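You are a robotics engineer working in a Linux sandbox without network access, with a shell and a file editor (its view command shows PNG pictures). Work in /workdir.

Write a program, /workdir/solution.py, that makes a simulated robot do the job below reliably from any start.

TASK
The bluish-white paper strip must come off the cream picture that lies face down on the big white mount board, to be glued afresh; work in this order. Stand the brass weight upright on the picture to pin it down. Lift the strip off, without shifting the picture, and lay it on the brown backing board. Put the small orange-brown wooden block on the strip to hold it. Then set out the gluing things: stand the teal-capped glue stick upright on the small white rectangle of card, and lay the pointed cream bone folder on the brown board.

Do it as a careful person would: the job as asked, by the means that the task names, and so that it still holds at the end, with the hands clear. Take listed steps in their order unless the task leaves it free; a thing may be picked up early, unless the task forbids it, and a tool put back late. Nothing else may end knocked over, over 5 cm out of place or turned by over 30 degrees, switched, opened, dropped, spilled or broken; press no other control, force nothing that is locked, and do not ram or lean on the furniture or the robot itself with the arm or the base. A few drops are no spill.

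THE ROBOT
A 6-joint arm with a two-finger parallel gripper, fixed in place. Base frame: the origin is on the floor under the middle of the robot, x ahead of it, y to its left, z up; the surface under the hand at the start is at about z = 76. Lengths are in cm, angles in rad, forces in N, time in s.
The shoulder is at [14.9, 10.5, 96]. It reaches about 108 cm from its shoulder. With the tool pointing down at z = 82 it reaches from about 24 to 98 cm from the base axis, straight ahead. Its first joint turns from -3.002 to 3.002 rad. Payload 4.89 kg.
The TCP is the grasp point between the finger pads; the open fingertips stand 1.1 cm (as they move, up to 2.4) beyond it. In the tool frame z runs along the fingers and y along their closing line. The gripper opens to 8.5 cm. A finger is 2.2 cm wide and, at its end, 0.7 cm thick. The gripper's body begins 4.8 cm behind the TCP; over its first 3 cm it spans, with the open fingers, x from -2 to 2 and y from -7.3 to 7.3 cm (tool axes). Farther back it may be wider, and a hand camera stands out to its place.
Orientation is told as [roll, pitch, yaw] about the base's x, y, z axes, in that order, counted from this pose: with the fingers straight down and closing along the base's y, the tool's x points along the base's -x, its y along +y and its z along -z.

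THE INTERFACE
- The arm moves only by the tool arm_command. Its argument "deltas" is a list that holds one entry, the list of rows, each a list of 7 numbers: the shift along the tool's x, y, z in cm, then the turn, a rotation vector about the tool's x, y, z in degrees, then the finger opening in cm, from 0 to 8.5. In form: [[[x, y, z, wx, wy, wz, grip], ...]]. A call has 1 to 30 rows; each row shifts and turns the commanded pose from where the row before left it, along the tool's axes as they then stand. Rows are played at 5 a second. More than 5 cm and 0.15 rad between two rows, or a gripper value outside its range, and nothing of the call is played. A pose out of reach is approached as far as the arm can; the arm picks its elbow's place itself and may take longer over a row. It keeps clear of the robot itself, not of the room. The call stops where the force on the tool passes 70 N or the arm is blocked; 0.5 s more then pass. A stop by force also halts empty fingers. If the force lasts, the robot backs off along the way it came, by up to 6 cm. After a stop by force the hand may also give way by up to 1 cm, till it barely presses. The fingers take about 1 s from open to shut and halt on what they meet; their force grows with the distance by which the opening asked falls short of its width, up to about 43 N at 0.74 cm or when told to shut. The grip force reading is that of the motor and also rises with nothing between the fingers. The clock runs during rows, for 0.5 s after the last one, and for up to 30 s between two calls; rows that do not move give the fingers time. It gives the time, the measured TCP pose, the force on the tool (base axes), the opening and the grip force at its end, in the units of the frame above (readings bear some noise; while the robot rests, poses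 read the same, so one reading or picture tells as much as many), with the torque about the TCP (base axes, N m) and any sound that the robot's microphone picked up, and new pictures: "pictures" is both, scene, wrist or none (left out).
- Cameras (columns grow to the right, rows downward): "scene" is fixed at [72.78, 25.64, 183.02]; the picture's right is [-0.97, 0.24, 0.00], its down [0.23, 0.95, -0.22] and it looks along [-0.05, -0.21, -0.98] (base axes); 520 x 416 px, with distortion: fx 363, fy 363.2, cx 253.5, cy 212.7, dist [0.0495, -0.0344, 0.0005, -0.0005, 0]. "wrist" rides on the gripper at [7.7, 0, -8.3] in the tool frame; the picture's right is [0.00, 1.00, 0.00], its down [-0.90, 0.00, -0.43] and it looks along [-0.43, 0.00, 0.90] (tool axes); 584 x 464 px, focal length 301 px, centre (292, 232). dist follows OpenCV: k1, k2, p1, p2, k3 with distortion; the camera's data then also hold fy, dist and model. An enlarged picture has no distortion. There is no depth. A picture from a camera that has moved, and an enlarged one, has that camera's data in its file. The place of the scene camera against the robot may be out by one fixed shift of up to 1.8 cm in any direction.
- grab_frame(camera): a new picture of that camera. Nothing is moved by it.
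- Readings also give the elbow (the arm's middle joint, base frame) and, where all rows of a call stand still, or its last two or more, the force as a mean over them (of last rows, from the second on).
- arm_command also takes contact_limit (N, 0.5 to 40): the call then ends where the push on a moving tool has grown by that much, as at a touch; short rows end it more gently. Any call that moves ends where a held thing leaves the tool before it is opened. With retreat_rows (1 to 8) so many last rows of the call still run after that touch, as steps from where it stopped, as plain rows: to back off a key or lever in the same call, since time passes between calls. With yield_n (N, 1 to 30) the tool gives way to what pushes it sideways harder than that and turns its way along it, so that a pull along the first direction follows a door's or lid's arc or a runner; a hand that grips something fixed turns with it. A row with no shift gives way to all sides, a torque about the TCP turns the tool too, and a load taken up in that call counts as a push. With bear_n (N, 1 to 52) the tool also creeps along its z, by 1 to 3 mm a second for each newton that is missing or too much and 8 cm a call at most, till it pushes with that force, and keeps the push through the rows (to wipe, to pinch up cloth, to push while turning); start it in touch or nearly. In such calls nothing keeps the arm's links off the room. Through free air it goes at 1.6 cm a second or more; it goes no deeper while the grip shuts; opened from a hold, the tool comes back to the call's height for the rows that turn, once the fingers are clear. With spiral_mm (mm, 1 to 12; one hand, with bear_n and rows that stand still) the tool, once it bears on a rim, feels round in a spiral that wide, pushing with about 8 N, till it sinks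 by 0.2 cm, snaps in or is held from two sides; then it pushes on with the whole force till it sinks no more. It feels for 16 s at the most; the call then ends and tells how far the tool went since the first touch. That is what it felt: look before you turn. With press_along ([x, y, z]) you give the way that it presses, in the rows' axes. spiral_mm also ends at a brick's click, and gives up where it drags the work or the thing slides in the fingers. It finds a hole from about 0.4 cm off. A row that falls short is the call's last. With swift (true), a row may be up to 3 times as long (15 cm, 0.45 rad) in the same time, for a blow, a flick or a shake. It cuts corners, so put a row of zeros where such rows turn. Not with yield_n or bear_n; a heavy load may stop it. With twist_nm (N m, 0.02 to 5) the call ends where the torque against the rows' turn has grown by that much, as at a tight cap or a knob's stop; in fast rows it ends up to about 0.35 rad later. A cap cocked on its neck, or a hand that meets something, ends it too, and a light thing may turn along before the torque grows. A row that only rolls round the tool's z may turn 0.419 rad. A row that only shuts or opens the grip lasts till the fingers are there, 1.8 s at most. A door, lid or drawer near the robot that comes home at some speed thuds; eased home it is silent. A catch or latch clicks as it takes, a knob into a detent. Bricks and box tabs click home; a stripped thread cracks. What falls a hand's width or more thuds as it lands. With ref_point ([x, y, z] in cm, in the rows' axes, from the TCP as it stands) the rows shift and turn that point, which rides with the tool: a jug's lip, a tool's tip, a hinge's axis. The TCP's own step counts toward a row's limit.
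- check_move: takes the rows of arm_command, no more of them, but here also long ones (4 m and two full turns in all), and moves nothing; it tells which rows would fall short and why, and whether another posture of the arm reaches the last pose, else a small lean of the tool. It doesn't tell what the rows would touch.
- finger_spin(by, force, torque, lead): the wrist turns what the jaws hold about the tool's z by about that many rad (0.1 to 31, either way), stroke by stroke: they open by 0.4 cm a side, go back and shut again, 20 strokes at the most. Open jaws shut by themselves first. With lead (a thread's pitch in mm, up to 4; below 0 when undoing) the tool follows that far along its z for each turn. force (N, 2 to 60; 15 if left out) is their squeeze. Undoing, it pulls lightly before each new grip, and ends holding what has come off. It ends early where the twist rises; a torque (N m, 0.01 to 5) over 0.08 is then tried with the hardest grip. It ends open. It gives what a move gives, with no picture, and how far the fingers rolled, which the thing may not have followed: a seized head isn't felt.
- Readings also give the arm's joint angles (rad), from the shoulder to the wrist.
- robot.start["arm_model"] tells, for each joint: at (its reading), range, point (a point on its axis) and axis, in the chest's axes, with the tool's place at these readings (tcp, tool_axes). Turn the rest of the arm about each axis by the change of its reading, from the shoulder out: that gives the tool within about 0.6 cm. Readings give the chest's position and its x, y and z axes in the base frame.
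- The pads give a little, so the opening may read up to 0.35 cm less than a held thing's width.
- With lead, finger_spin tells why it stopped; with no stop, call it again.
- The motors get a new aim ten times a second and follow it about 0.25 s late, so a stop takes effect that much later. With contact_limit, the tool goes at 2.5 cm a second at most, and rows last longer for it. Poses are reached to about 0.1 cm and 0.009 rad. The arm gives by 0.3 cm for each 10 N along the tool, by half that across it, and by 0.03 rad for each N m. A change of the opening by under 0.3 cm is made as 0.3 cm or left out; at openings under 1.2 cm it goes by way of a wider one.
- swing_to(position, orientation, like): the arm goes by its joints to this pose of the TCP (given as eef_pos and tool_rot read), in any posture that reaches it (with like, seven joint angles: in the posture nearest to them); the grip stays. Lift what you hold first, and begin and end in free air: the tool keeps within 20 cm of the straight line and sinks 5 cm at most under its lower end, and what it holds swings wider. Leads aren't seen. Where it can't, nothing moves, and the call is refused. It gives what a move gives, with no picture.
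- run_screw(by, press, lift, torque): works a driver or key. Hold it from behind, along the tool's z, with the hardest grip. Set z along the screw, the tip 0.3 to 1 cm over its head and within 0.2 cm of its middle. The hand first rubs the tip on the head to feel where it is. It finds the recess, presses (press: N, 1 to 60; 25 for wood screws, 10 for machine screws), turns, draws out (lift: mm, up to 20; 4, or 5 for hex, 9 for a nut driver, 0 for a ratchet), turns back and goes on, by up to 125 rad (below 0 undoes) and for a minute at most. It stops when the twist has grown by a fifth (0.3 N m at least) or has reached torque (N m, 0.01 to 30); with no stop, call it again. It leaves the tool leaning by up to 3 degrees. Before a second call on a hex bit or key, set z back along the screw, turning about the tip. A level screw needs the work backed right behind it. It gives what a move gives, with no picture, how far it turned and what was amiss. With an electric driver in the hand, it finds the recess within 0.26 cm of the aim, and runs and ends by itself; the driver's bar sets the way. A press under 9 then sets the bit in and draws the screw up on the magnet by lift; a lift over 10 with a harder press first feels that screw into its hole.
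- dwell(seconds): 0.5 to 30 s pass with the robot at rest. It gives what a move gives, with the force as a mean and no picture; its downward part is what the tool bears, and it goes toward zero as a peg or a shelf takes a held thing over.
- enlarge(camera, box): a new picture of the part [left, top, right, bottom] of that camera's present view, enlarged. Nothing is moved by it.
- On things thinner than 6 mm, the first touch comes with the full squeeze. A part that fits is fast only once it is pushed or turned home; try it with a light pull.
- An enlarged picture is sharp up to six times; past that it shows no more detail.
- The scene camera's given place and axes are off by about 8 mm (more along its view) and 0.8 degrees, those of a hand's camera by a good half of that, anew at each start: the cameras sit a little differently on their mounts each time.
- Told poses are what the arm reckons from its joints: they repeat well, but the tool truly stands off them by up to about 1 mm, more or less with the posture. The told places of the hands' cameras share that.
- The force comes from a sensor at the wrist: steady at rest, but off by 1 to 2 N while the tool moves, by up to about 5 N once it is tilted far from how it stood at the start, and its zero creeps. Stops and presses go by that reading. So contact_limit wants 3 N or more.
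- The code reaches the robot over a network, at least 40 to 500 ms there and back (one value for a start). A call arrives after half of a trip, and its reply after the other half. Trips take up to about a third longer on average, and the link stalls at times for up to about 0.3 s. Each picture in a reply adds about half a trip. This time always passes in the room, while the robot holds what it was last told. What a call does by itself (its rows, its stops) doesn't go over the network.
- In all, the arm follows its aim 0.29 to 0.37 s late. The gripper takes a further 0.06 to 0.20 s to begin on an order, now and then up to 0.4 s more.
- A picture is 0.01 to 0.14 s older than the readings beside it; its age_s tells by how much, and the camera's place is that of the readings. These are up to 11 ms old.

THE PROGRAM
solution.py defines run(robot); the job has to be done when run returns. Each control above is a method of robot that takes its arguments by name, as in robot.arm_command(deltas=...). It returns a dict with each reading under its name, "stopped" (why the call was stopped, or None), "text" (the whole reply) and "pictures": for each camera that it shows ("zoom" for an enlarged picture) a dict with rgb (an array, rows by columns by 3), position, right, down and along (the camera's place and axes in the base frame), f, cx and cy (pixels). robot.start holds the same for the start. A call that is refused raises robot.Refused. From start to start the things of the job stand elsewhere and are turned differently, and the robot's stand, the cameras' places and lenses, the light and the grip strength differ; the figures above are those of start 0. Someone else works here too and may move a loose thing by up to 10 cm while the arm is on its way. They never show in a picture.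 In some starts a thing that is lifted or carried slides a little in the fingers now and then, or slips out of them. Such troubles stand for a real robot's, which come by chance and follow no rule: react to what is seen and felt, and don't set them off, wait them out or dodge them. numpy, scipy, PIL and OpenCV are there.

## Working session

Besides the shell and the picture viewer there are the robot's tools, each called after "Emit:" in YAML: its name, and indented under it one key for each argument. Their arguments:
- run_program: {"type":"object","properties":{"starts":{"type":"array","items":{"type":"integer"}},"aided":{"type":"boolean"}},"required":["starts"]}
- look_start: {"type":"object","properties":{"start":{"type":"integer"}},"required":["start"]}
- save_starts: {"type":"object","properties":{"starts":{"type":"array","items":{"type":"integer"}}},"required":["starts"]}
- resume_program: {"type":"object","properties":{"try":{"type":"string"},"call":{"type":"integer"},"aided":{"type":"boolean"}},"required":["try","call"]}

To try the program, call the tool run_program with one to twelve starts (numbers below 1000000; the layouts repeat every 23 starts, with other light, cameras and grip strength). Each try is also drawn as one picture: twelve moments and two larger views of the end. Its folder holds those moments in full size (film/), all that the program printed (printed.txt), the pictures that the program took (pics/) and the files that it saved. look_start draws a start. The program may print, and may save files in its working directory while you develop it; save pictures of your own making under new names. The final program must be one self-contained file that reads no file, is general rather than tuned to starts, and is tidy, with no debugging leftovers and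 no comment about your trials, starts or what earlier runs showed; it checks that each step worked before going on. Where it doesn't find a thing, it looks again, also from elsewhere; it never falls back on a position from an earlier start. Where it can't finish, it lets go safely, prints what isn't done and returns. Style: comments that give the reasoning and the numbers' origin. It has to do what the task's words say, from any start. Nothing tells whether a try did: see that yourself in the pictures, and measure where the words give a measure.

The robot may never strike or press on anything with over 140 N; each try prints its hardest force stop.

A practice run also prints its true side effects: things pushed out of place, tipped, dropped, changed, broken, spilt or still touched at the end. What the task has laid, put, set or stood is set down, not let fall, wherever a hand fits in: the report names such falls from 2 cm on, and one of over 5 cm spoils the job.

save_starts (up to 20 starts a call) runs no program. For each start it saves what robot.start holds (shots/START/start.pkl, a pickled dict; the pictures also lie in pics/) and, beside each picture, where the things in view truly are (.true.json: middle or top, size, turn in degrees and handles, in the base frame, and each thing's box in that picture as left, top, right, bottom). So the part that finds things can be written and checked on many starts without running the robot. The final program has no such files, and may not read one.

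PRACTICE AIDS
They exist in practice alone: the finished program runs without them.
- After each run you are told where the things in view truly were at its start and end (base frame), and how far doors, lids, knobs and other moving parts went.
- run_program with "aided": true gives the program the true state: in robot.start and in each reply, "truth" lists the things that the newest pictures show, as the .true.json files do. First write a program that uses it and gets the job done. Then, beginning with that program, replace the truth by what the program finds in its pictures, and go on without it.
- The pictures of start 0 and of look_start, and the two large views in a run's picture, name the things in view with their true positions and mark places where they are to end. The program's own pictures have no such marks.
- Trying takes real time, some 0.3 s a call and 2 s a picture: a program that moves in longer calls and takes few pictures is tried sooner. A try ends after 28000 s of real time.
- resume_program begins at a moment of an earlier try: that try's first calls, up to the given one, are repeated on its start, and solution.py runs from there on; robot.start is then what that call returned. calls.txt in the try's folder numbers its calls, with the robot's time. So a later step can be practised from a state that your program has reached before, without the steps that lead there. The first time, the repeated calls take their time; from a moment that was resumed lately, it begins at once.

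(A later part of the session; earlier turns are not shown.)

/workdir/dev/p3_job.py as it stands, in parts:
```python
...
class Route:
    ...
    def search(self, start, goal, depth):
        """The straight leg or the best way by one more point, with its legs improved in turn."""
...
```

Emit:
run_program:
  starts: [0,23,46,5,19,14,7,43]
  aided: true

```text
start 0: the program ran to its end; ended at 338 s after 187 calls; force stops 0; side effects: none; picture: runs/040_start0/film.png
truly, at the start (base frame, cm): brass paper weight middle [68.5, -2.3, 78.2], turned 161.0 degrees; watercolour picture middle [87.5, -27.0, 76.1], its own corners [[96.3, -40.8, 76.2], [95.2, -12.6, 76.2], [78.8, -13.2, 76.2], [79.9, -41.5, 76.2]], 100% lying open; picture's paper strip middle [80.7, -27.5, 76.2], its own corners [[84.2, -42.1, 76.3], [81.9, -12.5, 76.3], [77.2, -12.8, 76.2], [79.5, -42.5, 76.2]], 100% lying open; brown backing board middle [88.5, 28.7, 76.1], turned -102.0 degrees; pine offcut middle [65.4, -20.0, 76.7], turned -49.0 degrees; glue stick middle [61.0, -11.3, 80.8], turned 128.0 degrees; mount board offcut middle [51.2, -33.9, 76.1], turned -21.0 degrees; bone folder middle [66.3, -33.6, 76.3], turned -163.0 degrees; green pencil middle [49.5, -11.5, 76.4], turned 74.0 degrees; left turn button middle [59.7, 3.1, 79.2], turned to 0.0 degrees (shut 0.0, open 90.0); far turn button middle [46.0, 20.9, 79.2], turned to 0.0 degrees (shut 0.0, open 90.0)
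truly, at the end (base frame, cm): brass paper weight middle [88.3, -33.9, 78.2], turned -168.0 degrees; watercolour picture middle [87.5, -27.0, 76.1], its own corners [[96.3, -40.8, 76.2], [95.2, -12.6, 76.2], [78.8, -13.2, 76.2], [79.9, -41.5, 76.2]], 100% lying open; picture's paper strip middle [90.7, 29.6, 76.4], its own corners [[89.9, 15.6, 76.4], [96.0, 42.4, 76.4], [91.4, 43.5, 76.3], [85.3, 16.7, 76.3]], 100% lying open; brown backing board middle [88.5, 28.7, 76.1], turned -102.0 degrees; pine offcut middle [92.0, 34.9, 77.0], turned -103.0 degrees; glue stick middle [51.3, -34.1, 81.0], turned 98.0 degrees; mount board offcut middle [51.2, -33.9, 76.1], turned -21.0 degrees; bone folder middle [80.9, 30.6, 76.6], turned -103.0 degrees; green pencil middle [49.5, -11.5, 76.4], turned 74.0 degrees; aluminium ruler middle [67.8, -53.3, 76.4], turned 92.0 degrees; eraser middle [80.7, -52.5, 76.9], turned 33.0 degrees; left turn button middle [59.7, 3.1, 79.2], turned to 0.0 degrees (shut 0.0, open 90.0); white mount board middle [87.4, -26.8, 76.1], turned 92.0 degrees
truly, parts that move: left turn button turns from 0 (shut) to 90 (open) degrees: 0 at the start, 0 to 0 on the way, 0 at the end; far turn button turns from 0 (shut) to 90 (open) degrees: 0 at the start, 0 to 0 on the way, 0 at the end; near turn button turns from 0 (shut) to 90 (open) degrees: 0 at the start, 0 to 0 on the way, 0 at the end; right turn button turns from 0 (shut) to 90 (open) degrees: 0 at the start, 0 to 0 on the way, 0 at the end
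{'weight': 'PcPC', 'h': [1.6, 1.6, 1.6, 2.7, 1.6, 1.6, 1.6], 'strip': 'PCL', 'block': 'PC', 'glue': 'PC', 'folder': 'PcPC', 'pic': 0.0} ['#20 stopped in row 8: the held thing left the too', '#154 stopped in row 8: the held thing left the too']

start 23: the program ran to its end; ended at 449 s after 235 calls; force stops 0; side effects: none; picture: runs/040_start23/film.png
truly, at the start (base frame, cm): brass paper weight middle [68.5, -2.3, 78.2], turned 161.0 degrees; watercolour picture middle [87.5, -27.0, 76.1], its own corners [[96.3, -40.8, 76.2], [95.2, -12.6, 76.2], [78.8, -13.2, 76.2], [79.9, -41.5, 76.2]], 100% lying open; picture's paper strip middle [80.7, -27.5, 76.2], its own corners [[84.2, -42.1, 76.3], [81.9, -12.5, 76.3], [77.2, -12.8, 76.2], [79.5, -42.5, 76.2]], 100% lying open; brown backing board middle [88.5, 28.7, 76.1], turned -102.0 degrees; pine offcut middle [65.4, -20.0, 76.7], turned -49.0 degrees; glue stick middle [61.0, -11.3, 80.8], turned 128.0 degrees; mount board offcut middle [51.2, -33.9, 76.1], turned -21.0 degrees; bone folder middle [66.3, -33.6, 76.3], turned -163.0 degrees; green pencil middle [49.5, -11.5, 76.4], turned 74.0 degrees; left turn button middle [59.7, 3.1, 79.2], turned to 0.0 degrees (shut 0.0, open 90.0); aluminium ruler middle [67.8, -53.3, 76.4], turned 92.0 degrees; white mount board middle [87.4, -26.8, 76.1], turned 92.0 degrees; eraser middle [80.7, -52.5, 76.9], turned 33.0 degrees
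truly, at the end (base frame, cm): brass paper weight middle [88.4, -33.8, 78.2], turned 77.0 degrees; watercolour picture middle [87.5, -27.0, 76.1], its own corners [[96.3, -40.8, 76.2], [95.2, -12.6, 76.2], [78.8, -13.2, 76.2], [79.9, -41.5, 76.2]], 100% lying open; picture's paper strip middle [91.1, 28.1, 76.4], its own corners [[91.7, 13.4, 76.4], [95.2, 42.3, 76.4], [90.6, 42.9, 76.3], [87.0, 13.9, 76.3]], 100% lying open; brown backing board middle [88.5, 28.7, 76.1], turned -102.0 degrees; pine offcut middle [90.4, 21.6, 77.0], turned -97.0 degrees; glue stick middle [51.3, -33.9, 81.0], turned 98.0 degrees; mount board offcut middle [51.2, -33.9, 76.1], turned -21.0 degrees; bone folder middle [81.1, 30.2, 76.6], turned -103.0 degrees; green pencil middle [49.5, -11.5, 76.4], turned 74.0 degrees; aluminium ruler middle [67.8, -53.3, 76.4], turned 92.0 degrees; eraser middle [80.7, -52.5, 76.9], turned 33.0 degrees; left turn button middle [59.7, 3.1, 79.2], turned to 0.0 degrees (shut 0.0, open 90.0); white mount board middle [87.4, -26.8, 76.1], turned 92.0 degrees
truly, parts that move: left turn button turns from 0 (shut) to 90 (open) degrees: 0 at the start, 0 to 0 on the way, 0 at the end; near turn button turns from 0 (shut) to 90 (open) degrees: 0 at the start, 0 to 0 on the way, 0 at the end; far turn button turns from 0 (shut) to 90 (open) degrees: 0 at the start, 0 to 0 on the way, 0 at the end; right turn button turns from 0 (shut) to 90 (open) degrees: 0 at the start, 0 to 0 on the way, 0 at the end
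{'weight': 'pPcPC', 'h': [2.3, 2.3, 1.6, 4.3, 1.6, 1.6, 1.6, 1.6], 'strip': 'PCL', 'block': 'PCPC', 'glue': 'PC', 'folder': 'PcPC', 'pic': 0.0} ['v6 gone weight', '#33 stopped in row 13: the held thing left the to', 'v30 no block', 'v31 no block', 'v32 no block', '#195 stopped in row 8: the held thing left the too', 'v68 no block', 'v69 no block']

start 46: the program ran to its end; ended at 367 s after 169 calls; force stops 0; side effects: none; picture: runs/040_start46/film.png
truly, at the start (base frame, cm): brass paper weight middle [68.5, -2.3, 78.2], turned 161.0 degrees; watercolour picture middle [87.5, -27.1, 76.1], its own corners [[96.3, -40.9, 76.2], [95.2, -12.6, 76.2], [78.8, -13.2, 76.2], [79.9, -41.5, 76.2]], 100% lying open; picture's paper strip middle [80.7, -27.5, 76.2], its own corners [[84.2, -42.1, 76.3], [81.9, -12.5, 76.3], [77.2, -12.9, 76.2], [79.5, -42.5, 76.2]], 100% lying open; brown backing board middle [88.5, 28.7, 76.1], turned -103.0 degrees; pine offcut middle [65.4, -20.0, 76.7], turned -49.0 degrees; glue stick middle [61.0, -11.3, 80.8], turned 128.0 degrees; mount board offcut middle [51.2, -33.9, 76.1], turned -21.0 degrees; bone folder middle [66.3, -33.6, 76.3], turned -163.0 degrees; aluminium ruler middle [67.8, -53.3, 76.4], turned 92.0 degrees; green pencil middle [49.5, -11.5, 76.4], turned 74.0 degrees; eraser middle [80.7, -52.6, 76.9], turned 33.0 degrees
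truly, at the end (base frame, cm): brass paper weight middle [89.6, -33.9, 78.2], turned -130.0 degrees; watercolour picture middle [87.7, -27.1, 76.1], its own corners [[96.3, -41.0, 76.2], [95.5, -12.7, 76.2], [79.1, -13.2, 76.2], [79.9, -41.5, 76.2]], 100% lying open; picture's paper strip middle [90.7, 29.1, 76.4], its own corners [[90.0, 14.8, 76.4], [96.1, 42.3, 76.4], [91.6, 43.4, 76.3], [85.4, 15.8, 76.3]], 100% lying open; brown backing board middle [88.5, 28.7, 76.1], turned -102.0 degrees; pine offcut middle [89.1, 21.5, 77.0], turned 77.0 degrees; glue stick middle [51.2, -34.0, 81.0], turned 98.0 degrees; mount board offcut middle [51.2, -33.9, 76.1], turned -21.0 degrees; bone folder middle [81.1, 30.3, 76.6], turned -103.0 degrees; green pencil middle [49.5, -11.5, 76.4], turned 74.0 degrees; aluminium ruler middle [67.8, -53.3, 76.4], turned 92.0 degrees; eraser middle [80.7, -52.6, 76.9], turned 33.0 degrees; left turn button middle [59.7, 3.1, 79.2], turned to 0.0 degrees (shut 0.0, open 90.0); white mount board middle [87.4, -26.8, 76.1], turned 92.0 degrees
truly, parts that move: left turn button turns from 0 (shut) to 90 (open) degrees: 0 at the start, 0 to 0 on the way, 0 at the end; near turn button turns from 0 (shut) to 90 (open) degrees: 0 at the start, 0 to 0 on the way, 0 at the end; far turn button turns from 0 (shut) to 90 (open) degrees: 0 at the start, 0 to 0 on the way, 0 at the end; right turn button turns from 0 (shut) to 90 (open) degrees: 0 at the start, 0 to 0 on the way, 0 at the end
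{'weight': 'PC', 'h': [1.6, 1.6, 1.6, 1.6, 1.6, 1.6], 'strip': 'PCL', 'block': 'PC', 'glue': 'PC', 'folder': 'PcPC', 'pic': 0.32} ['#138 stopped in row 5: the held thing left the too']

start 5: the program ran to its end; ended at 448 s after 214 calls; force stops 0; side effects: none; picture: runs/040_start5/film.png
truly, at the start (base frame, cm): brass paper weight middle [63.4, -3.5, 78.2], turned 99.0 degrees; watercolour picture middle [87.5, -22.0, 76.1], its own corners [[96.3, -35.8, 76.2], [95.2, -7.6, 76.2], [78.8, -8.2, 76.2], [79.9, -36.5, 76.2]], 100% lying open; picture's paper strip middle [80.7, -22.5, 76.2], its own corners [[84.2, -37.1, 76.3], [81.9, -7.5, 76.3], [77.2, -7.8, 76.2], [79.5, -37.5, 76.2]], 100% lying open; brown backing board middle [91.9, 24.2, 76.1], turned -112.0 degrees; pine offcut middle [59.2, -12.7, 76.7], turned 177.0 degrees; glue stick middle [60.8, -21.4, 80.8], turned -75.0 degrees; mount board offcut middle [55.3, -31.5, 76.1], turned 131.0 degrees; bone folder middle [71.9, -34.3, 76.3], turned 86.0 degrees
truly, at the end (base frame, cm): brass paper weight middle [88.5, -28.7, 78.2], turned 69.0 degrees; watercolour picture middle [87.5, -22.0, 76.1], its own corners [[96.3, -35.8, 76.2], [95.2, -7.6, 76.2], [78.8, -8.2, 76.2], [79.9, -36.5, 76.2]], 100% lying open; picture's paper strip middle [98.0, 23.7, 76.4], its own corners [[102.4, 10.4, 76.4], [97.9, 37.6, 76.4], [93.3, 36.8, 76.3], [97.8, 9.7, 76.3]], 100% lying open; brown backing board middle [91.9, 24.2, 76.1], turned -112.0 degrees; pine offcut middle [98.7, 20.4, 77.0], turned -170.0 degrees; glue stick middle [55.6, -31.6, 81.0], turned -75.0 degrees; mount board offcut middle [55.3, -31.5, 76.1], turned 131.0 degrees; bone folder middle [84.8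, 27.1, 76.6], turned -112.0 degrees; near turn button middle [70.9, 28.3, 79.2], turned to 0.0 degrees (shut 0.0, open 90.0); filler sheet middle [58.5, 27.1, 78.5], its own corners [[68.0, 11.6, 78.5], [68.0, 42.6, 78.5], [49.0, 42.6, 78.5], [49.0, 11.6, 78.5]], 100% lying open; white window mat middle [58.5, 27.1, 78.4], turned 90.0 degrees; left turn button middle [59.7, 8.1, 79.2], turned to 0.0 degrees (shut 0.0, open 90.0); pine picture frame middle [58.5, 27.1, 77.5], turned 90.0 degrees
truly, parts that move: left turn button turns from 0 (shut) to 90 (open) degrees: 0 at the start, 0 to 0 on the way, 0 at the end; near turn button turns from 0 (shut) to 90 (open) degrees: 0 at the start, 0 to 0 on the way, 0 at the end; far turn button turns from 0 (shut) to 90 (open) degrees: 0 at the start, 0 to 0 on the way, 0 at the end; right turn button turns from 0 (shut) to 90 (open) degrees: 0 at the start, 0 to 0 on the way, 0 at the end
Stopped: the hand finds no room to take the strip and set it down. Not done: lay the strip on the brown board
{'weight': 'PC', 'h': [1.6, 1.6, 2.7, 2.7, 1.6, 1.6, 2.7], 'strip': 'PCL', 'block': 'PCPC', 'glue': 'PC', 'folder': 'PcPC', 'pic': 0.0} ['#161 stopped in row 6: the held thing left the too', 'nograsp strip', 'nograsp strip', 'nograsp strip', 'nograsp strip', 'nograsp strip', 'nograsp strip', 'nograsp strip', 'nograsp strip', 'nograsp strip', 'nograsp strip']

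start 19: the program ran to its end; ended at 293 s after 155 calls; force stops 0; side effects: none; picture: runs/040_start19/film.png
truly, at the start (base frame, cm): brass paper weight middle [75.9, 47.6, 78.2], turned 179.0 degrees; watercolour picture middle [39.2, 42.1, 76.1], its own corners [[23.2, 45.7, 76.2], [44.0, 26.5, 76.2], [55.1, 38.5, 76.2], [34.4, 57.7, 76.2]], 100% lying open; picture's paper strip middle [43.7, 47.2, 76.2], its own corners [[30.9, 55.1, 76.3], [53.5, 35.8, 76.3], [56.5, 39.3, 76.2], [33.9, 58.7, 76.2]], 100% lying open; brown backing board middle [76.7, 5.5, 76.1], turned 138.0 degrees; pine offcut middle [63.3, 38.7, 76.7], turned -41.0 degrees; glue stick middle [70.5, 36.1, 80.8], turned -138.0 degrees; mount board offcut middle [57.1, 65.8, 76.1], turned -111.0 degrees; bone folder middle [66.3, 50.5, 76.3], turned 45.0 degrees; near turn button middle [86.5, 18.2, 79.2], turned to 0.0 degrees (shut 0.0, open 90.0)
truly, at the end (base frame, cm): brass paper weight middle [33.8, 46.2, 78.2], turned 148.0 degrees; watercolour picture middle [39.2, 42.1, 76.1], its own corners [[23.2, 45.7, 76.2], [44.0, 26.5, 76.2], [55.1, 38.5, 76.2], [34.4, 57.7, 76.2]], 100% lying open; picture's paper strip middle [79.2, 6.1, 76.4], its own corners [[67.3, 13.4, 76.4], [88.0, -4.7, 76.4], [91.1, -1.2, 76.3], [70.4, 16.9, 76.3]], 100% lying open; brown backing board middle [76.7, 5.5, 76.1], turned 138.0 degrees; pine offcut middle [83.2, 2.6, 77.0], turned -41.0 degrees; glue stick middle [57.2, 65.7, 81.0], turned -108.0 degrees; mount board offcut middle [57.1, 65.8, 76.1], turned -111.0 degrees; bone folder middle [71.7, -0.2, 76.6], turned -42.0 degrees; green pencil middle [77.1, 58.0, 76.4], turned -61.0 degrees; aluminium ruler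 middle [34.5, 74.6, 76.4], turned -43.0 degrees; white mount board middle [39.5, 42.0, 76.1], turned -43.0 degrees; eraser middle [26.0, 65.0, 76.9], turned -102.0 degrees; left turn button middle [80.2, 40.4, 79.2], turned to 0.0 degrees (shut 0.0, open 90.0); second length of tape middle [20.3, 70.4, 77.5], its own corners [[20.6, 68.7, 76.1], [19.3, 72.0, 76.1], [19.6, 71.7, 79.0], [20.5, 68.8, 79.0]], 19% lying open; third length of tape middle [19.2, 67.6, 77.5], its own corners [[17.6, 67.2, 76.1], [20.5, 68.6, 76.1], [20.5, 68.7, 79.0], [17.6, 67.2, 79.0]], 18% lying open
truly, parts that move: near turn button turns from 0 (shut) to 90 (open) degrees: 0 at the start, 0 to 0 on the way, 0 at the end; left turn button turns from 0 (shut) to 90 (open) degrees: 0 at the start, 0 to 0 on the way, 0 at the end; far turn button turns from 0 (shut) to 90 (open) degrees: 0 at the start, 0 to 0 on the way, 0 at the end; right turn button turns from 0 (shut) to 90 (open) degrees: 0 at the start, 0 to 0 on the way, 0 at the end
{'weight': 'PC', 'h': [1.6, 1.6, 2.7, 1.6, 2.7], 'strip': 'PCL', 'block': 'PC', 'glue': 'PC', 'folder': 'PC', 'pic': 0.0} []

start 14: the program ran to its end; ended at 365 s after 160 calls; force stops 0; side effects: none; picture: runs/040_start14/film.png
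truly, at the start (base frame, cm): brass paper weight middle [65.5, -22.4, 78.2], turned -157.0 degrees; watercolour picture middle [92.5, -32.0, 76.1], its own corners [[101.3, -45.8, 76.2], [100.2, -17.6, 76.2], [83.8, -18.2, 76.2], [84.9, -46.5, 76.2]], 100% lying open; picture's paper strip middle [85.7, -32.5, 76.2], its own corners [[89.2, -47.1, 76.3], [86.9, -17.5, 76.3], [82.2, -17.8, 76.2], [84.5, -47.5, 76.2]], 100% lying open; brown backing board middle [94.8, 14.8, 76.1], turned -106.0 degrees; pine offcut middle [59.6, -5.7, 76.7], turned 1.0 degrees; glue stick middle [53.8, -28.8, 80.8], turned -154.0 degrees; mount board offcut middle [64.6, -35.6, 76.1], turned -128.0 degrees; bone folder middle [71.4, -47.6, 76.3], turned -7.0 degrees; left turn button middle [64.7, -1.9, 79.2], turned to 0.0 degrees (shut 0.0, open 90.0); green pencil middle [54.5, -16.5, 76.4], turned 74.0 degrees; far turn button middle [51.0, 15.9, 79.2], turned to 0.0 degrees (shut 0.0, open 90.0); filler sheet middle [63.5, 17.1, 78.5], its own corners [[73.0, 1.6, 78.5], [73.0, 32.6, 78.5], [54.0, 32.6, 78.5], [54.0, 1.6, 78.5]], 100% lying open; white window mat middle [63.5, 17.1, 78.4], turned 90.0 degrees; clear acrylic pane middle [63.5, 17.1, 78.2], turned 90.0 degrees; pine picture frame middle [63.5, 17.1, 77.5], turned 90.0 degrees; near turn button middle [75.9, 18.3, 79.2], turned to 0.0 degrees (shut 0.0, open 90.0)
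truly, at the end (base frame, cm): brass paper weight middle [92.2, -24.9, 78.2], turned -157.0 degrees; watercolour picture middle [92.6, -32.0, 76.1], its own corners [[101.4, -45.8, 76.2], [100.2, -17.5, 76.2], [83.8, -18.2, 76.2], [85.0, -46.5, 76.2]], 100% lying open; picture's paper strip middle [94.1, 16.5, 76.4], its own corners [[92.6, 2.7, 76.4], [100.2, 29.1, 76.4], [95.7, 30.4, 76.3], [88.1, 4.0, 76.3]], 100% lying open; brown backing board middle [94.8, 14.8, 76.1], turned -106.0 degrees; pine offcut middle [96.6, 24.1, 77.0], turned -106.0 degrees; glue stick middle [64.7, -35.5, 81.0], turned -154.0 degrees; mount board offcut middle [64.6, -35.6, 76.1], turned -128.0 degrees; bone folder middle [89.2, 22.4, 76.6], turned 74.0 degrees; green pencil middle [54.5, -16.5, 76.4], turned 74.0 degrees; aluminium ruler middle [72.8, -58.3, 76.4], turned 92.0 degrees; white mount board middle [92.4, -31.8, 76.1], turned 92.0 degrees; eraser middle [85.7, -57.5, 76.9], turned 33.0 degrees; left turn button middle [64.7, -1.9, 79.2], turned to 0.0 degrees (shut 0.0, open 90.0); second length of tape middle [85.9, -65.4, 77.5], its own corners [[86.9, -64.0, 76.1], [85.5, -67.2, 76.1], [85.5, -66.8, 79.0], [86.9, -64.1, 79.0]], 19% lying open; third length of tape middle [88.6, -64.2, 77.5], its own corners [[90.1, -65.1, 76.1], [87.0, -64.0, 76.1], [86.9, -64.1, 79.0], [90.0, -65.0, 79.0]], 18% lying open
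truly, parts that move: left turn button turns from 0 (shut) to 90 (open) degrees: 0 at the start, 0 to 0 on the way, 0 at the end; far turn button turns from 0 (shut) to 90 (open) degrees: 0 at the start, 0 to 0 on the way, 0 at the end; near turn button turns from 0 (shut) to 90 (open) degrees: 0 at the start, 0 to 0 on the way, 0 at the end; right turn button turns from 0 (shut) to 90 (open) degrees: 0 at the start, 0 to 0 on the way, 0 at the end
{'weight': 'PC', 'h': [1.6, 1.6, 2.7, 1.6, 2.6], 'strip': 'PCL', 'block': 'pPC', 'glue': 'PC', 'folder': 'PC', 'pic': 0.1} ['v18 gone block']

start 7: the program ran to its end; ended at 359 s after 160 calls; force stops 0; side effects: none; picture: runs/040_start7/film.png
truly, at the start (base frame, cm): brass paper weight middle [67.3, -3.0, 78.2], turned 55.0 degrees; watercolour picture middle [87.5, -27.1, 76.1], its own corners [[96.3, -40.9, 76.2], [95.2, -12.6, 76.2], [78.8, -13.2, 76.2], [79.9, -41.5, 76.2]], 100% lying open; picture's paper strip middle [80.7, -27.5, 76.2], its own corners [[84.2, -42.1, 76.3], [81.9, -12.5, 76.3], [77.2, -12.9, 76.2], [79.5, -42.5, 76.2]], 100% lying open; brown backing board middle [88.4, 24.3, 76.1], turned 97.0 degrees; pine offcut middle [48.4, -25.0, 76.7], turned 12.0 degrees; glue stick middle [72.3, -17.1, 80.8], turned 130.0 degrees; mount board offcut middle [59.5, -33.9, 76.1], turned -9.0 degrees; bone folder middle [68.2, -38.1, 76.3], turned -89.0 degrees; aluminium ruler middle [67.8, -53.3, 76.4], turned 92.0 degrees; green pencil middle [49.5, -11.5, 76.4], turned 74.0 degrees
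truly, at the end (base frame, cm): brass paper weight middle [88.4, -33.8, 78.2], turned 117.0 degrees; watercolour picture middle [87.5, -27.1, 76.1], its own corners [[96.3, -40.9, 76.2], [95.2, -12.6, 76.2], [78.8, -13.2, 76.2], [79.9, -41.5, 76.2]], 100% lying open; picture's paper strip middle [90.2, 26.0, 76.4], its own corners [[94.7, 12.7, 76.4], [90.3, 39.9, 76.4], [85.7, 39.2, 76.3], [90.2, 12.0, 76.3]], 100% lying open; brown backing board middle [88.4, 24.3, 76.1], turned 97.0 degrees; pine offcut middle [89.2, 31.3, 77.0], turned 100.0 degrees; glue stick middle [59.6, -34.0, 81.0], turned 100.0 degrees; mount board offcut middle [59.5, -33.9, 76.1], turned -9.0 degrees; bone folder middle [80.9, 23.1, 76.6], turned 98.0 degrees; aluminium ruler middle [67.8, -53.3, 76.4], turned 92.0 degrees; green pencil middle [49.5, -11.5, 76.4], turned 74.0 degrees; eraser middle [80.7, -52.6, 76.9], turned 33.0 degrees; white mount board middle [87.4, -26.8, 76.1], turned 92.0 degrees; second length of tape middle [80.8, -60.4, 77.5], its own corners [[81.9, -59.0, 76.1], [80.5, -62.3, 76.1], [80.5, -61.9, 79.0], [81.8, -59.1, 79.0]], 19% lying open; third length of tape middle [83.6, -59.2, 77.5], its own corners [[85.1, -60.1, 76.1], [82.0, -59.0, 76.1], [81.9, -59.1, 79.0], [85.0, -60.0, 79.0]], 18% lying open; opened tape roll middle [82.9, -61.4, 77.5], turned 90.0 degrees; left turn button middle [59.7, 3.1, 79.2], turned to 0.0 degrees (shut 0.0, open 90.0)
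truly, parts that move: left turn button turns from 0 (shut) to 90 (open) degrees: 0 at the start, 0 to 0 on the way, 0 at the end; near turn button turns from 0 (shut) to 90 (open) degrees: 0 at the start, 0 to 0 on the way, 0 at the end; far turn button turns from 0 (shut) to 90 (open) degrees: 0 at the start, 0 to 0 on the way, 0 at the end; right turn button turns from 0 (shut) to 90 (open) degrees: 0 at the start, 0 to 0 on the way, 0 at the end
{'weight': 'pPC', 'h': [1.6, 1.6, 4.5, 1.6, 1.6], 'strip': 'PCL', 'block': 'PC', 'glue': 'PC', 'folder': 'PC', 'pic': 0.0} ['v6 gone weight']

start 43: the program ran to its end; ended at 307 s after 157 calls; force stops 0; side effects: none; picture: runs/040_start43/film.png
truly, at the start (base frame, cm): brass paper weight middle [70.7, -12.7, 78.2], turned 112.0 degrees; watercolour picture middle [87.5, -27.1, 76.1], its own corners [[96.3, -40.9, 76.2], [95.2, -12.6, 76.2], [78.8, -13.2, 76.2], [79.9, -41.5, 76.2]], 100% lying open; picture's paper strip middle [80.7, -27.5, 76.2], its own corners [[84.2, -42.1, 76.3], [81.9, -12.5, 76.3], [77.2, -12.9, 76.2], [79.5, -42.5, 76.2]], 100% lying open; brown backing board middle [89.5, 17.4, 76.1], turned 78.0 degrees; pine offcut middle [59.9, -16.2, 76.7], turned -4.0 degrees; glue stick middle [57.0, -5.0, 80.8], turned 5.0 degrees; mount board offcut middle [52.8, -37.6, 76.1], turned 112.0 degrees; bone folder middle [70.0, -25.0, 76.3], turned -83.0 degrees; green pencil middle [49.5, -11.5, 76.4], turned 74.0 degrees; aluminium ruler middle [67.8, -53.3, 76.4], turned 92.0 degrees; left turn button middle [59.7, 3.1, 79.2], turned to 0.0 degrees (shut 0.0, open 90.0)
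truly, at the end (base frame, cm): brass paper weight middle [88.4, -33.9, 78.2], turned 141.0 degrees; watercolour picture middle [87.5, -27.1, 76.1], its own corners [[96.3, -40.9, 76.2], [95.2, -12.6, 76.2], [78.8, -13.2, 76.2], [79.9, -41.5, 76.2]], 100% lying open; picture's paper strip middle [91.2, 15.4, 76.4], its own corners [[90.7, 1.4, 76.4], [96.1, 28.4, 76.4], [91.6, 29.3, 76.3], [86.2, 2.4, 76.3]], 100% lying open; brown backing board middle [89.5, 17.4, 76.1], turned 78.0 degrees; pine offcut middle [90.3, 10.1, 77.0], turned 80.0 degrees; glue stick middle [52.9, -37.6, 81.0], turned -27.0 degrees; mount board offcut middle [52.8, -37.6, 76.1], turned 112.0 degrees; bone folder middle [82.0, 18.5, 76.6], turned 79.0 degrees; aluminium ruler middle [67.8, -53.3, 76.4], turned 92.0 degrees; green pencil middle [49.5, -11.5, 76.4], turned 74.0 degrees; eraser middle [80.7, -52.6, 76.9], turned 33.0 degrees; second length of tape middle [80.8, -60.4, 77.5], its own corners [[81.9, -59.0, 76.1], [80.5, -62.3, 76.1], [80.5, -61.9, 79.0], [81.8, -59.1, 79.0]], 19% lying open; white mount board middle [87.4, -26.8, 76.1], turned 92.0 degrees; third length of tape middle [83.6, -59.2, 77.5], its own corners [[85.1, -60.1, 76.1], [82.0, -59.0, 76.1], [81.9, -59.1, 79.0], [85.0, -60.0, 79.0]], 18% lying open; opened tape roll middle [82.9, -61.4, 77.5], turned 90.0 degrees
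truly, parts that move: left turn button turns from 0 (shut) to 90 (open) degrees: 0 at the start, 0 to 0 on the way, 0 at the end; near turn button turns from 0 (shut) to 90 (open) degrees: 0 at the start, 0 to 0 on the way, 0 at the end; far turn button turns from 0 (shut) to 90 (open) degrees: 0 at the start, 0 to 0 on the way, 0 at the end; right turn button turns from 0 (shut) to 90 (open) degrees: 0 at the start, 0 to 0 on the way, 0 at the end
{'weight': 'PC', 'h': [1.6, 1.6, 1.6, 1.6, 1.6], 'strip': 'PCL', 'block': 'PC', 'glue': 'PC', 'folder': 'PC', 'pic': 0.0} []
```

```bash
cd /workdir && awk '/^put_block/{f=1} /^stand_glue/{if(f) exit} f' runs/040_start5/log.txt | cut -c1-220; echo ======; awk '/^move_strip/{f=1} /^put_block/{if(f) exit} f' runs/040_start5/log.txt | cut -c1-200 | tail -22
```

```text
put_block
   #69 t147 n16 [59.56, -12.75, 100.92] [0.0, -0.01, -0.23] F [0.2, 0.2, 0.3] w 8.53 gf 0.1   
  view 16 block True block(59.3,-12.7) e0.13|card(55.5,-31.4) e0.21|glue(60.8,-21.3) e0.14
  grasp [57.13, -12.59, 78.7] yaw -0.04 lean 0.17 cost 6.61 room 2.0
   #71 t149 n4 [57.02, -12.6, 90.58] [0.0, -0.17, -0.04] F [0.2, 0.6, 1.2] w 8.53 gf 0.1   
  view 17 block True block(59.4,-12.6) e0.19
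pick  
   #73 t152 n1 [57.03, -12.58, 90.57] [0.0, -0.17, -0.04] F [-0.1, 0.3, 1.0] w 3.84 gf 0.1   
   #74 t155 n14 [57.12, -12.6, 84.07] [0.0, -0.17, -0.04] F [0.2, 0.0, 1.4] w 3.84 gf 0.1 {'contact_limit': 6}  
   #75 t158 n7 [57.2, -12.58, 80.89] [0.0, -0.17, -0.04] F [-0.1, 0.2, 0.9] w 3.84 gf 0.0 {'contact_limit': 6}  
  view 18 gone? block False [0.87, 0.76]
   #77 t160 n3 [57.19, -12.52, 79.38] [0.0, -0.18, -0.04] F [-0.2, 0.5, 1.5] w 3.84 gf 0.0 {'contact_limit': 6}  
   #78 t163 n17 [57.18, -12.52, 78.44] [0.0, -0.18, -0.04] F [-0.2, 0.2, 1.5] w 3.84 gf 0.0 {'contact_limit': 3} stopped in row 11: the force on the tool changed b 
   #79 t164 n1 [57.19, -12.5, 78.63] [0.0, -0.18, -0.04] F [-0.2, 0.0, 1.4] w 3.84 gf 0.1   
   #80 t165 n1 [57.2, -12.51, 78.72] [0.0, -0.18, -0.04] F [0.0, 0.1, 0.6] w 3.84 gf 0.1   
  view 19 gone? block False [0.79, 0.57]
   #82 t168 n6 [57.2, -12.52, 78.72] [0.0, -0.18, -0.04] F [0.0, -0.2, 1.0] w 2.0 gf 41.7   
carry   strip 
  route 31 h 2 2 2 2 2 2 2 2 2 2 2 2 2 2 2 2 2 2 2 2 2 2 3 3 3 3 3 3 3 3 3
      T pine offcut [91.3, 24.8, 79.2] -130.0 tilt 0
   #83 t176 n30 [90.05, 23.26, 81.24] [0.0, -0.17, 0.88] F [-0.4, -0.2, 0.8] w 2.0 gf 41.9   
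      T pine offcut [94.2, 29.9, 79.1] -112.0 tilt 1
   #84 t177 n3 [93.52, 28.06, 81.18] [0.0, -0.16, 1.18] F [0.2, -0.4, 0.2] w 2.0 gf 41.9   
  view 20 strip False 
      T pine offcut [94.4, 29.8, 77.9] -113.0 tilt 0
   #86 t180 n3 [93.68, 27.91, 79.97] [0.0, -0.17, 1.17] F [-0.3, 0.2, 0.2] w 2.0 gf 41.8 {'contact_limit': 6}  
      T strip [93.7, 23.2, 76.4] [[92.1, 9.3, 76.4], [94.5, 37.0, 76.3]] top 78.0 1.0
      T pine offcut [94.4, 29.8, 77.0] -113.0 tilt 0
   #87 t183 n30 [93.65, 27.91, 79.1] [0.0, -0.17, 1.17] F [0.0, -0.2, 1.8] w 2.0 gf 41.4 {'contact_limit': 3} stopped in row 12: the force on the tool changed b 
let_go 
      T strip [98.1, 23.6, 76.4] [[102.3, 10.3, 76.4], [93.4, 36.7, 76.3]] top 78.0 1.0
   #88 t186 n6 [93.64, 27.92, 79.11] [0.0, -0.17, 1.17] F [0.2, -0.1, 1.1] w 2.39 gf 0.0   
   #89 t188 n2 [93.64, 27.92, 79.1] [0.0, -0.17, 1.17] F [0.0, -0.2, 1.3] w 3.79 gf 0.1   
   #90 t189 n3 [93.64, 27.93, 83.96] [0.0, -0.17, 1.17] F [-0.6, 0.3, 1.2] w 3.79 gf 0.0   
   #91 t190 n2 [93.65, 27.92, 90.53] [0.0, -0.17, 1.17] F [-0.3, -0.2, 0.4] w 3.79 gf 0.0   
   #92 t193 n8 [88.07, 22.44, 100.96] [0.0, -0.15, 0.27] F [-0.6, -0.1, 0.4] w 8.53 gf 0.1   
  view 21 strip True block(94.2,29.8) e0.16|board(91.8,24.2) e0.07|strip(98.2,23.7) e0.10
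  grasp [94.11, 29.48, 78.7] yaw 1.18 lean 0.17 cost 5.86 room 3.3
   #94 t196 n8 [93.13, 29.16, 90.49] [-0.0, -0.17, 1.18] F [-0.7, -0.2, 0.8] w 8.53 gf 0.1   
  view 22 block True block(94.4,30.0) e0.17|board(91.9,24.0) e0.16|strip(98.3,23.3) e0.36
pick  
   #96 t200 n1 [93.13, 29.15, 90.49] [-0.0, -0.17, 1.18] F [-0.5, -0.2, 0.8] w 3.84 gf 0.1   
   #97 t203 n14 [94.37, 29.75, 84.0] [0.0, -0.17, 1.19] F [-0.6, 0.1, 1.4] w 3.84 gf 0.0 {'contact_limit': 6}  
   #98 t206 n7 [94.26, 29.73, 80.85] [-0.0, -0.17, 1.19] F [0.0, -0.2, 1.0] w 3.84 gf 0.0 {'contact_limit': 6}  
  view 23 gone? block False [0.87, 0.78]
   #100 t208 n3 [94.3, 29.6, 79.37] [0.0, -0.18, 1.19] F [-0.6, 0.4, 1.5] w 3.84 gf 0.0 {'contact_limit': 6}  
   #101 t210 n17 [94.32, 29.6, 78.85] [0.0, -0.17, 1.19] F [-0.7, 0.3, 1.9] w 3.84 gf 0.0 {'contact_limit': 3} stopped in row 8: the force on the tool changed by 
   #102 t211 n1 [94.22, 29.61, 79.07] [0.0, -0.18, 1.19] F [-0.7, 0.0, 1.1] w 3.84 gf 0.1   
  view 24 gone? block False [0.81, 0.63]
   #104 t214 n6 [94.22, 29.61, 79.05] [0.0, -0.18, 1.19] F [-0.8, 0.0, 0.7] w 2.0 gf 42.1   
carry   strip 
  route 10 h 2 3 3 3 3 3 3 3 3 2
      T pine offcut [98.8, 20.4, 78.7] -170.0 tilt 1
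   #105 t218 n12 [98.57, 20.33, 80.69] [-0.01, -0.17, 0.17] F [-0.4, 0.0, 1.1] w 2.0 gf 41.4   
  view 25 strip True strip(98.0,24.1) e0.41
      T pine offcut [98.8, 20.4, 78.3] -170.0 tilt 0
   #107 t220 n1 [98.55, 20.33, 80.28] [0.0, -0.17, 0.17] F [0.0, 0.0, 1.3] w 2.0 gf 41.7 {'contact_limit': 6}  
      T pine offcut [98.7, 20.4, 77.0] -170.0 tilt 0
   #108 t224 n30 [98.48, 20.32, 79.03] [0.0, -0.17, 0.17] F [0.1, -0.2, 2.0] w 2.0 gf 41.4 {'contact_limit': 3} stopped in row 15: the force on the tool changed b 
let_go 
   #109 t227 n6 [98.48, 20.32, 79.04] [0.0, -0.17, 0.17] F [-0.2, -0.3, 1.7] w 2.39 gf 0.1   
   #110 t228 n2 [98.48, 20.32, 79.04] [0.0, -0.17, 0.17] F [-0.2, -0.5, 1.6] w 3.79 gf 0.1   
   #111 t230 n3 [98.46, 20.31, 83.96] [0.0, -0.17, 0.17] F [0.2, 0.1, 1.0] w 3.79 gf 0.2   
   #112 t231 n2 [97.53, 20.08, 90.49] [0.0, -0.17, 0.17] F [0.1, -0.4, 0.9] w 3.79 gf 0.1   
   #113 t233 n4 [90.5, 22.11, 101.06] [0.0, -0.3, 0.26] F [0.1, 0.5, 1.2] w 8.48 gf 0.1   
  view 26 strip True block(98.8,20.4) e0.11|board(91.9,24.2) e0.07|strip(98.1,23.7) e0.10
======
   #56 t110 n1 [80.71, -22.41, 78.68] [0.0, -0.0, 0.08] F [-0.4, -0.5, 3.6] w 0.15 gf 32.8   
carry   board 
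  route 26 h 2 2 2 2 2 2 2 2 2 2 2 2 2 2 2 2 2 2 2 2 2 2 2 2 2 2
      T strip [85.8, 3.0, 83.8] [[85.1, -5.4, 77.8], [86.4, 11.7, 78.1]] top 89.8 0.62
   #57 t118 n30 [85.93, 2.89, 90.63] [-0.0, 0.0, -0.34] F [-0.6, -0.2, 1.1] w 0.15 gf 32.6   
      T strip [91.9, 23.1, 83.7] [[90.8, 14.9, 77.6], [92.8, 31.5, 78.0]] top 89.8 0.61
   #58 t122 n11 [92.01, 22.91, 90.63] [0.0, 0.0, -0.39] F [-0.6, -0.5, 0.2] w 0.15 gf 32.7   
  view 14 board True board(91.8,24.3) e0.14
lay   
      T strip [91.9, 23.2, 76.6] [[89.3, 10.2, 76.4], [94.6, 36.2, 76.3]] top 78.8 0.96
   #60 t127 n14 [91.92, 23.16, 79.63] [0.0, 0.0, -0.39] F [0.2, 0.0, 0.9] w 0.15 gf 32.7   
      T strip [91.8, 23.3, 76.4] [[89.0, 10.2, 76.4], [94.6, 36.4, 76.3]] top 78.0 0.97
   #61 t130 n25 [91.86, 23.22, 78.84] [0.0, 0.0, -0.39] F [0.1, -0.2, 1.7] w 0.15 gf 32.6 {'contact_limit': 3} stopped in row 11: the force on the tool changed b 
   #62 t131 n3 [91.86, 23.22, 78.83] [0.0, 0.0, -0.39] F [-0.1, -0.1, 3.3] w 0.15 gf 32.4 {'bear_n': 3}  
      T strip [91.7, 23.4, 76.4] [[88.3, 9.8, 76.4], [94.8, 37.1, 76.3]] top 77.9 1.0
   #63 t135 n7 [91.84, 23.23, 78.64] [0.0, 0.0, -0.39] F [0.2, -0.1, 2.0] w 4.24 gf 0.2 {'bear_n': 3}  
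let_go 
   #64 t136 n2 [91.84, 23.23, 78.64] [0.0, 0.0, -0.39] F [0.0, -0.1, 1.9] w 4.24 gf 0.1   
   #65 t138 n3 [91.87, 23.24, 83.97] [0.0, 0.0, -0.39] F [-0.3, -0.4, 0.5] w 4.24 gf 0.2   
   #66 t139 n2 [91.8, 23.26, 90.5] [0.0, 0.0, -0.39] F [0.2, -0.7, 0.8] w 4.24 gf 0.0   
   #67 t141 n6 [88.23, 23.21, 100.96] [0.0, -0.15, 0.28] F [0.5, -0.1, 0.9] w 8.53 gf 0.0   
  view 15 board True board(91.8,24.2) e0.07|strip(91.8,23.5) e0.02
```

View /workdir/runs/040_start5/film.png

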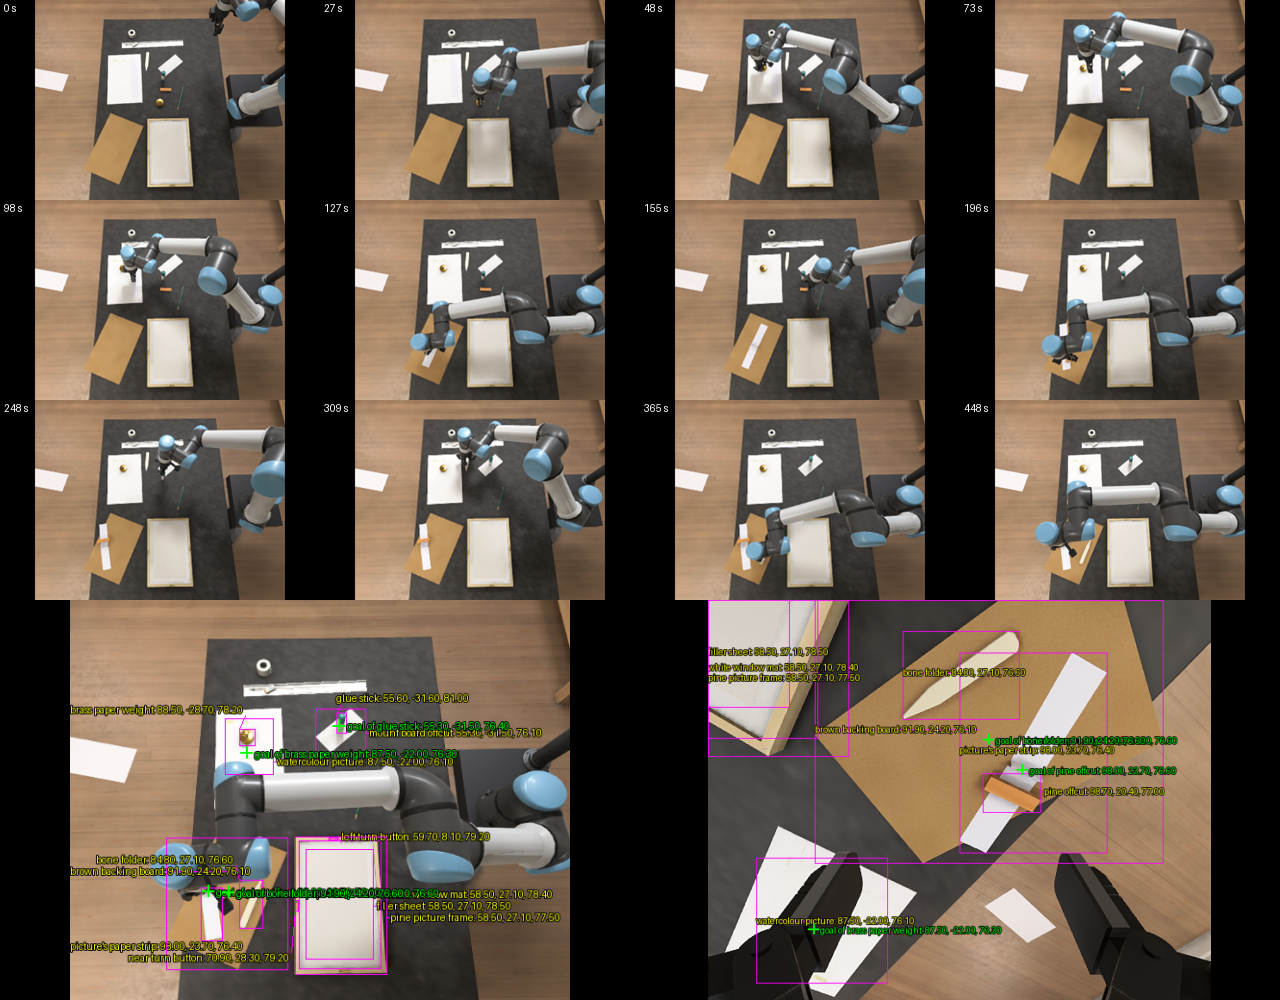

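```bash
cd /workdir && cat > tmp/stripmove.py <<'EOF'
import glob,re,sys
for f in sorted(glob.glob('runs/0[2-9]*_start*/log.txt')):
    L=open(f).read().split('\n')
    try: a=L.index('put_block ')
    except ValueError: continue
    b=next((i for i in range(a,len(L)) if L[i].startswith('stand_glue')),len(L))
    prev=[l for l in L[:a] if 'T strip' in l]
    mv=[(i,l) for i,l in enumerate(L[a:b],a) if 'T strip' in l]
    touches=[l for l in L[a:b] if "'contact_limit': 3" in l and 'gf 4' in l or "'contact_limit': 3" in l and 'gf 3' in l]
    if mv:
        print(f, prev[-1].strip()[:80])
        for i,l in mv: print('     ',l.strip()[:80],'|',next(x for x in L[i:] if x.strip().startswith('#')).strip()[:130])
    else: print(f,'-',[re.search(r'\[0.0, (\S+),|\[-0.0, (\S+),|$',t).group(0) for t in touches], [re.search(r'F \[.*?\]',t).group(0) for t in touches])
EOF
python3 tmp/stripmove.py | cut -c1-230
```

```text
(no output)
```

```bash
cd /workdir && awk '/^put_block/{f=1} /^stand_glue/{if(f) exit} f' runs/040_start23/log.txt | cut -c1-200 | sed -n 14,60p; echo =====; grep -n -B3 -A2 'picture moved' runs/040_start46/log.txt | cut -c1-200
```

```text
   #102 t201 n1 [64.3, -20.42, 78.47] [0.0, 0.0, 2.02] F [-0.5, -0.5, -0.3] w 3.84 gf 0.1   
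  view 27 gone? block False [0.83, 0.4]
   #104 t204 n6 [64.31, -20.41, 78.48] [-0.0, -0.0, 2.02] F [-0.7, -0.7, -0.4] w 1.99 gf 27.2   
carry   strip 
  route 27 h 2 2 2 2 2 2 2 2 2 2 2 2 4 4 4 2 2 2 2 2 2 2 2 2 2 2 2
      T pine offcut [88.8, 21.0, 78.1] -102.0 tilt 1
   #105 t211 n29 [88.76, 21.11, 79.85] [0.0, 0.0, 1.35] F [0.0, -0.5, -0.3] w 1.99 gf 26.8   
  view 28 strip False 
      T strip [91.2, 28.1, 76.4] [[91.9, 13.3, 76.4], [90.5, 42.9, 76.3]] top 77.2 1.0
      T pine offcut [88.8, 21.0, 77.0] -103.0 tilt 1
   #107 t215 n30 [88.81, 21.1, 78.79] [0.0, 0.0, 1.34] F [0.4, -1.0, 0.6] w 1.99 gf 26.6 {'contact_limit': 3} stopped in row 14: the force on the tool changed b 
let_go 
      T pine offcut [88.8, 21.0, 77.0] -103.0 tilt 0
   #108 t218 n6 [88.81, 21.1, 78.79] [0.0, 0.0, 1.34] F [0.1, -1.1, 0.5] w 2.43 gf 0.0   
   #109 t220 n2 [88.81, 21.1, 78.79] [0.0, 0.0, 1.34] F [0.0, -0.9, 0.0] w 3.84 gf 0.1   
   #110 t221 n3 [88.79, 21.13, 84.01] [0.0, 0.0, 1.34] F [0.1, -0.2, 0.3] w 3.84 gf 0.1   
   #111 t222 n2 [88.79, 21.05, 90.5] [0.0, 0.0, 1.34] F [-0.7, -0.3, 0.2] w 3.84 gf 0.0   
   #112 t225 n9 [86.81, 26.77, 101.03] [0.0, -0.15, 0.32] F [-0.5, -0.1, 0.1] w 8.51 gf 0.1   
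  view 29 strip True block(88.5,20.8) e0.32|board(88.3,28.5) e0.25|strip(91.3,28.0) e0.11
  grasp [88.55, 20.81, 78.55] yaw 1.35 lean 0.00 cost 4.84 room 4.3
   #114 t228 n9 [88.56, 20.81, 90.43] [-0.0, -0.0, 1.35] F [0.2, -0.7, 0.5] w 8.51 gf 0.1   
  view 30 block False board(88.4,28.5) e0.23|strip(91.2,28.0) e0.10
   #116 t232 n10 [88.58, 20.83, 101.04] [-0.0, 0.0, 0.25] F [0.5, -0.2, -0.1] w 8.51 gf 0.0   
  view 31 block False board(88.4,28.6) e0.17|strip(91.3,28.0) e0.10
   #118 t235 n10 [88.59, 20.85, 101.05] [0.0, -0.0, 1.45] F [0.4, -0.6, -0.1] w 8.51 gf 0.2   
  view 32 block False board(88.4,28.5) e0.23|strip(91.2,28.0) e0.06
   #120 t241 n21 [88.59, 20.86, 100.99] [-0.0, -0.0, -0.96] F [0.3, -0.4, -0.3] w 8.51 gf 0.0   
  view 33 block True block(88.6,20.8) e0.26|board(88.4,28.6) e0.19|strip(91.2,27.9) e0.15
  grasp [88.59, 20.85, 78.55] yaw 1.34 lean 0.00 cost 4.84 room 4.2
   #122 t247 n20 [88.57, 20.83, 90.7] [0.0, -0.01, 1.34] F [0.5, 0.1, -0.5] w 8.51 gf 0.1   
  view 34 block True block(88.4,20.6) e0.57|board(88.4,28.5) e0.17|strip(91.2,28.1) e0.05
pick  
   #124 t250 n1 [88.57, 20.83, 90.66] [0.0, -0.01, 1.34] F [0.2, 0.3, -0.1] w 3.76 gf 0.0   
   #125 t253 n14 [88.4, 20.58, 83.94] [-0.0, 0.0, 1.36] F [0.1, -0.6, 0.3] w 3.76 gf 0.0 {'contact_limit': 6}  
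   #126 t255 n7 [88.4, 20.57, 80.82] [0.0, -0.0, 1.36] F [-0.3, -1.1, -0.1] w 3.76 gf 0.1 {'contact_limit': 6}  
  view 35 gone? block False [0.81, 0.67]
   #128 t257 n4 [88.39, 20.56, 79.22] [-0.0, 0.0, 1.36] F [0.2, -0.6, 0.0] w 3.76 gf 0.0 {'contact_limit': 6}  
   #129 t260 n17 [88.4, 20.59, 78.56] [-0.01, 0.0, 1.36] F [0.0, -0.6, 0.7] w 3.8 gf 0.3 {'contact_limit': 3} stopped in row 11: the force on the tool changed b 
   #130 t261 n1 [88.42, 20.58, 78.77] [-0.01, 0.0, 1.36] F [0.2, -0.4, -0.1] w 3.8 gf 0.0   
  view 36 gone? block False [0.85, 0.43]
      T pine offcut [88.6, 21.1, 77.0] -102.0 tilt 0
   #132 t263 n6 [88.42, 20.58, 78.76] [-0.0, 0.0, 1.36] F [0.5, -0.6, 0.0] w 1.99 gf 27.0   
carry   strip 
  route 3 h 2 2 2
      T pine offcut [90.5, 21.7, 78.7] -97.0 tilt 1
   #133 t265 n5 [90.37, 21.13, 80.41] [0.0, -0.0, 1.45] F [0.5, -0.5, -1.3] w 1.99 gf 27.2   
  view 37 strip False 
=====
34-   #24 t57 n1 [88.55, -33.83, 78.62] [0.0, 0.0, -0.26] F [0.0, 0.2, -2.8] w 4.99 gf 32.9   
35-let_go 
36-      T brass paper weight [89.6, -33.8, 78.2] -130.0 tilt 0
37:      picture moved [[96.3, -41.0, 76.3], [79.1, -13.2, 76.2]]
38-      T strip [80.8, -27.5, 76.2] [[84.2, -42.1, 76.3], [77.5, -12.8, 76.2]] top 76.3 1.0
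39-   #25 t60 n6 [88.58, -33.78, 78.73] [0.0, 0.0, -0.26] F [0.7, 1.4, 0.3] w 5.47 gf 0.6   
```

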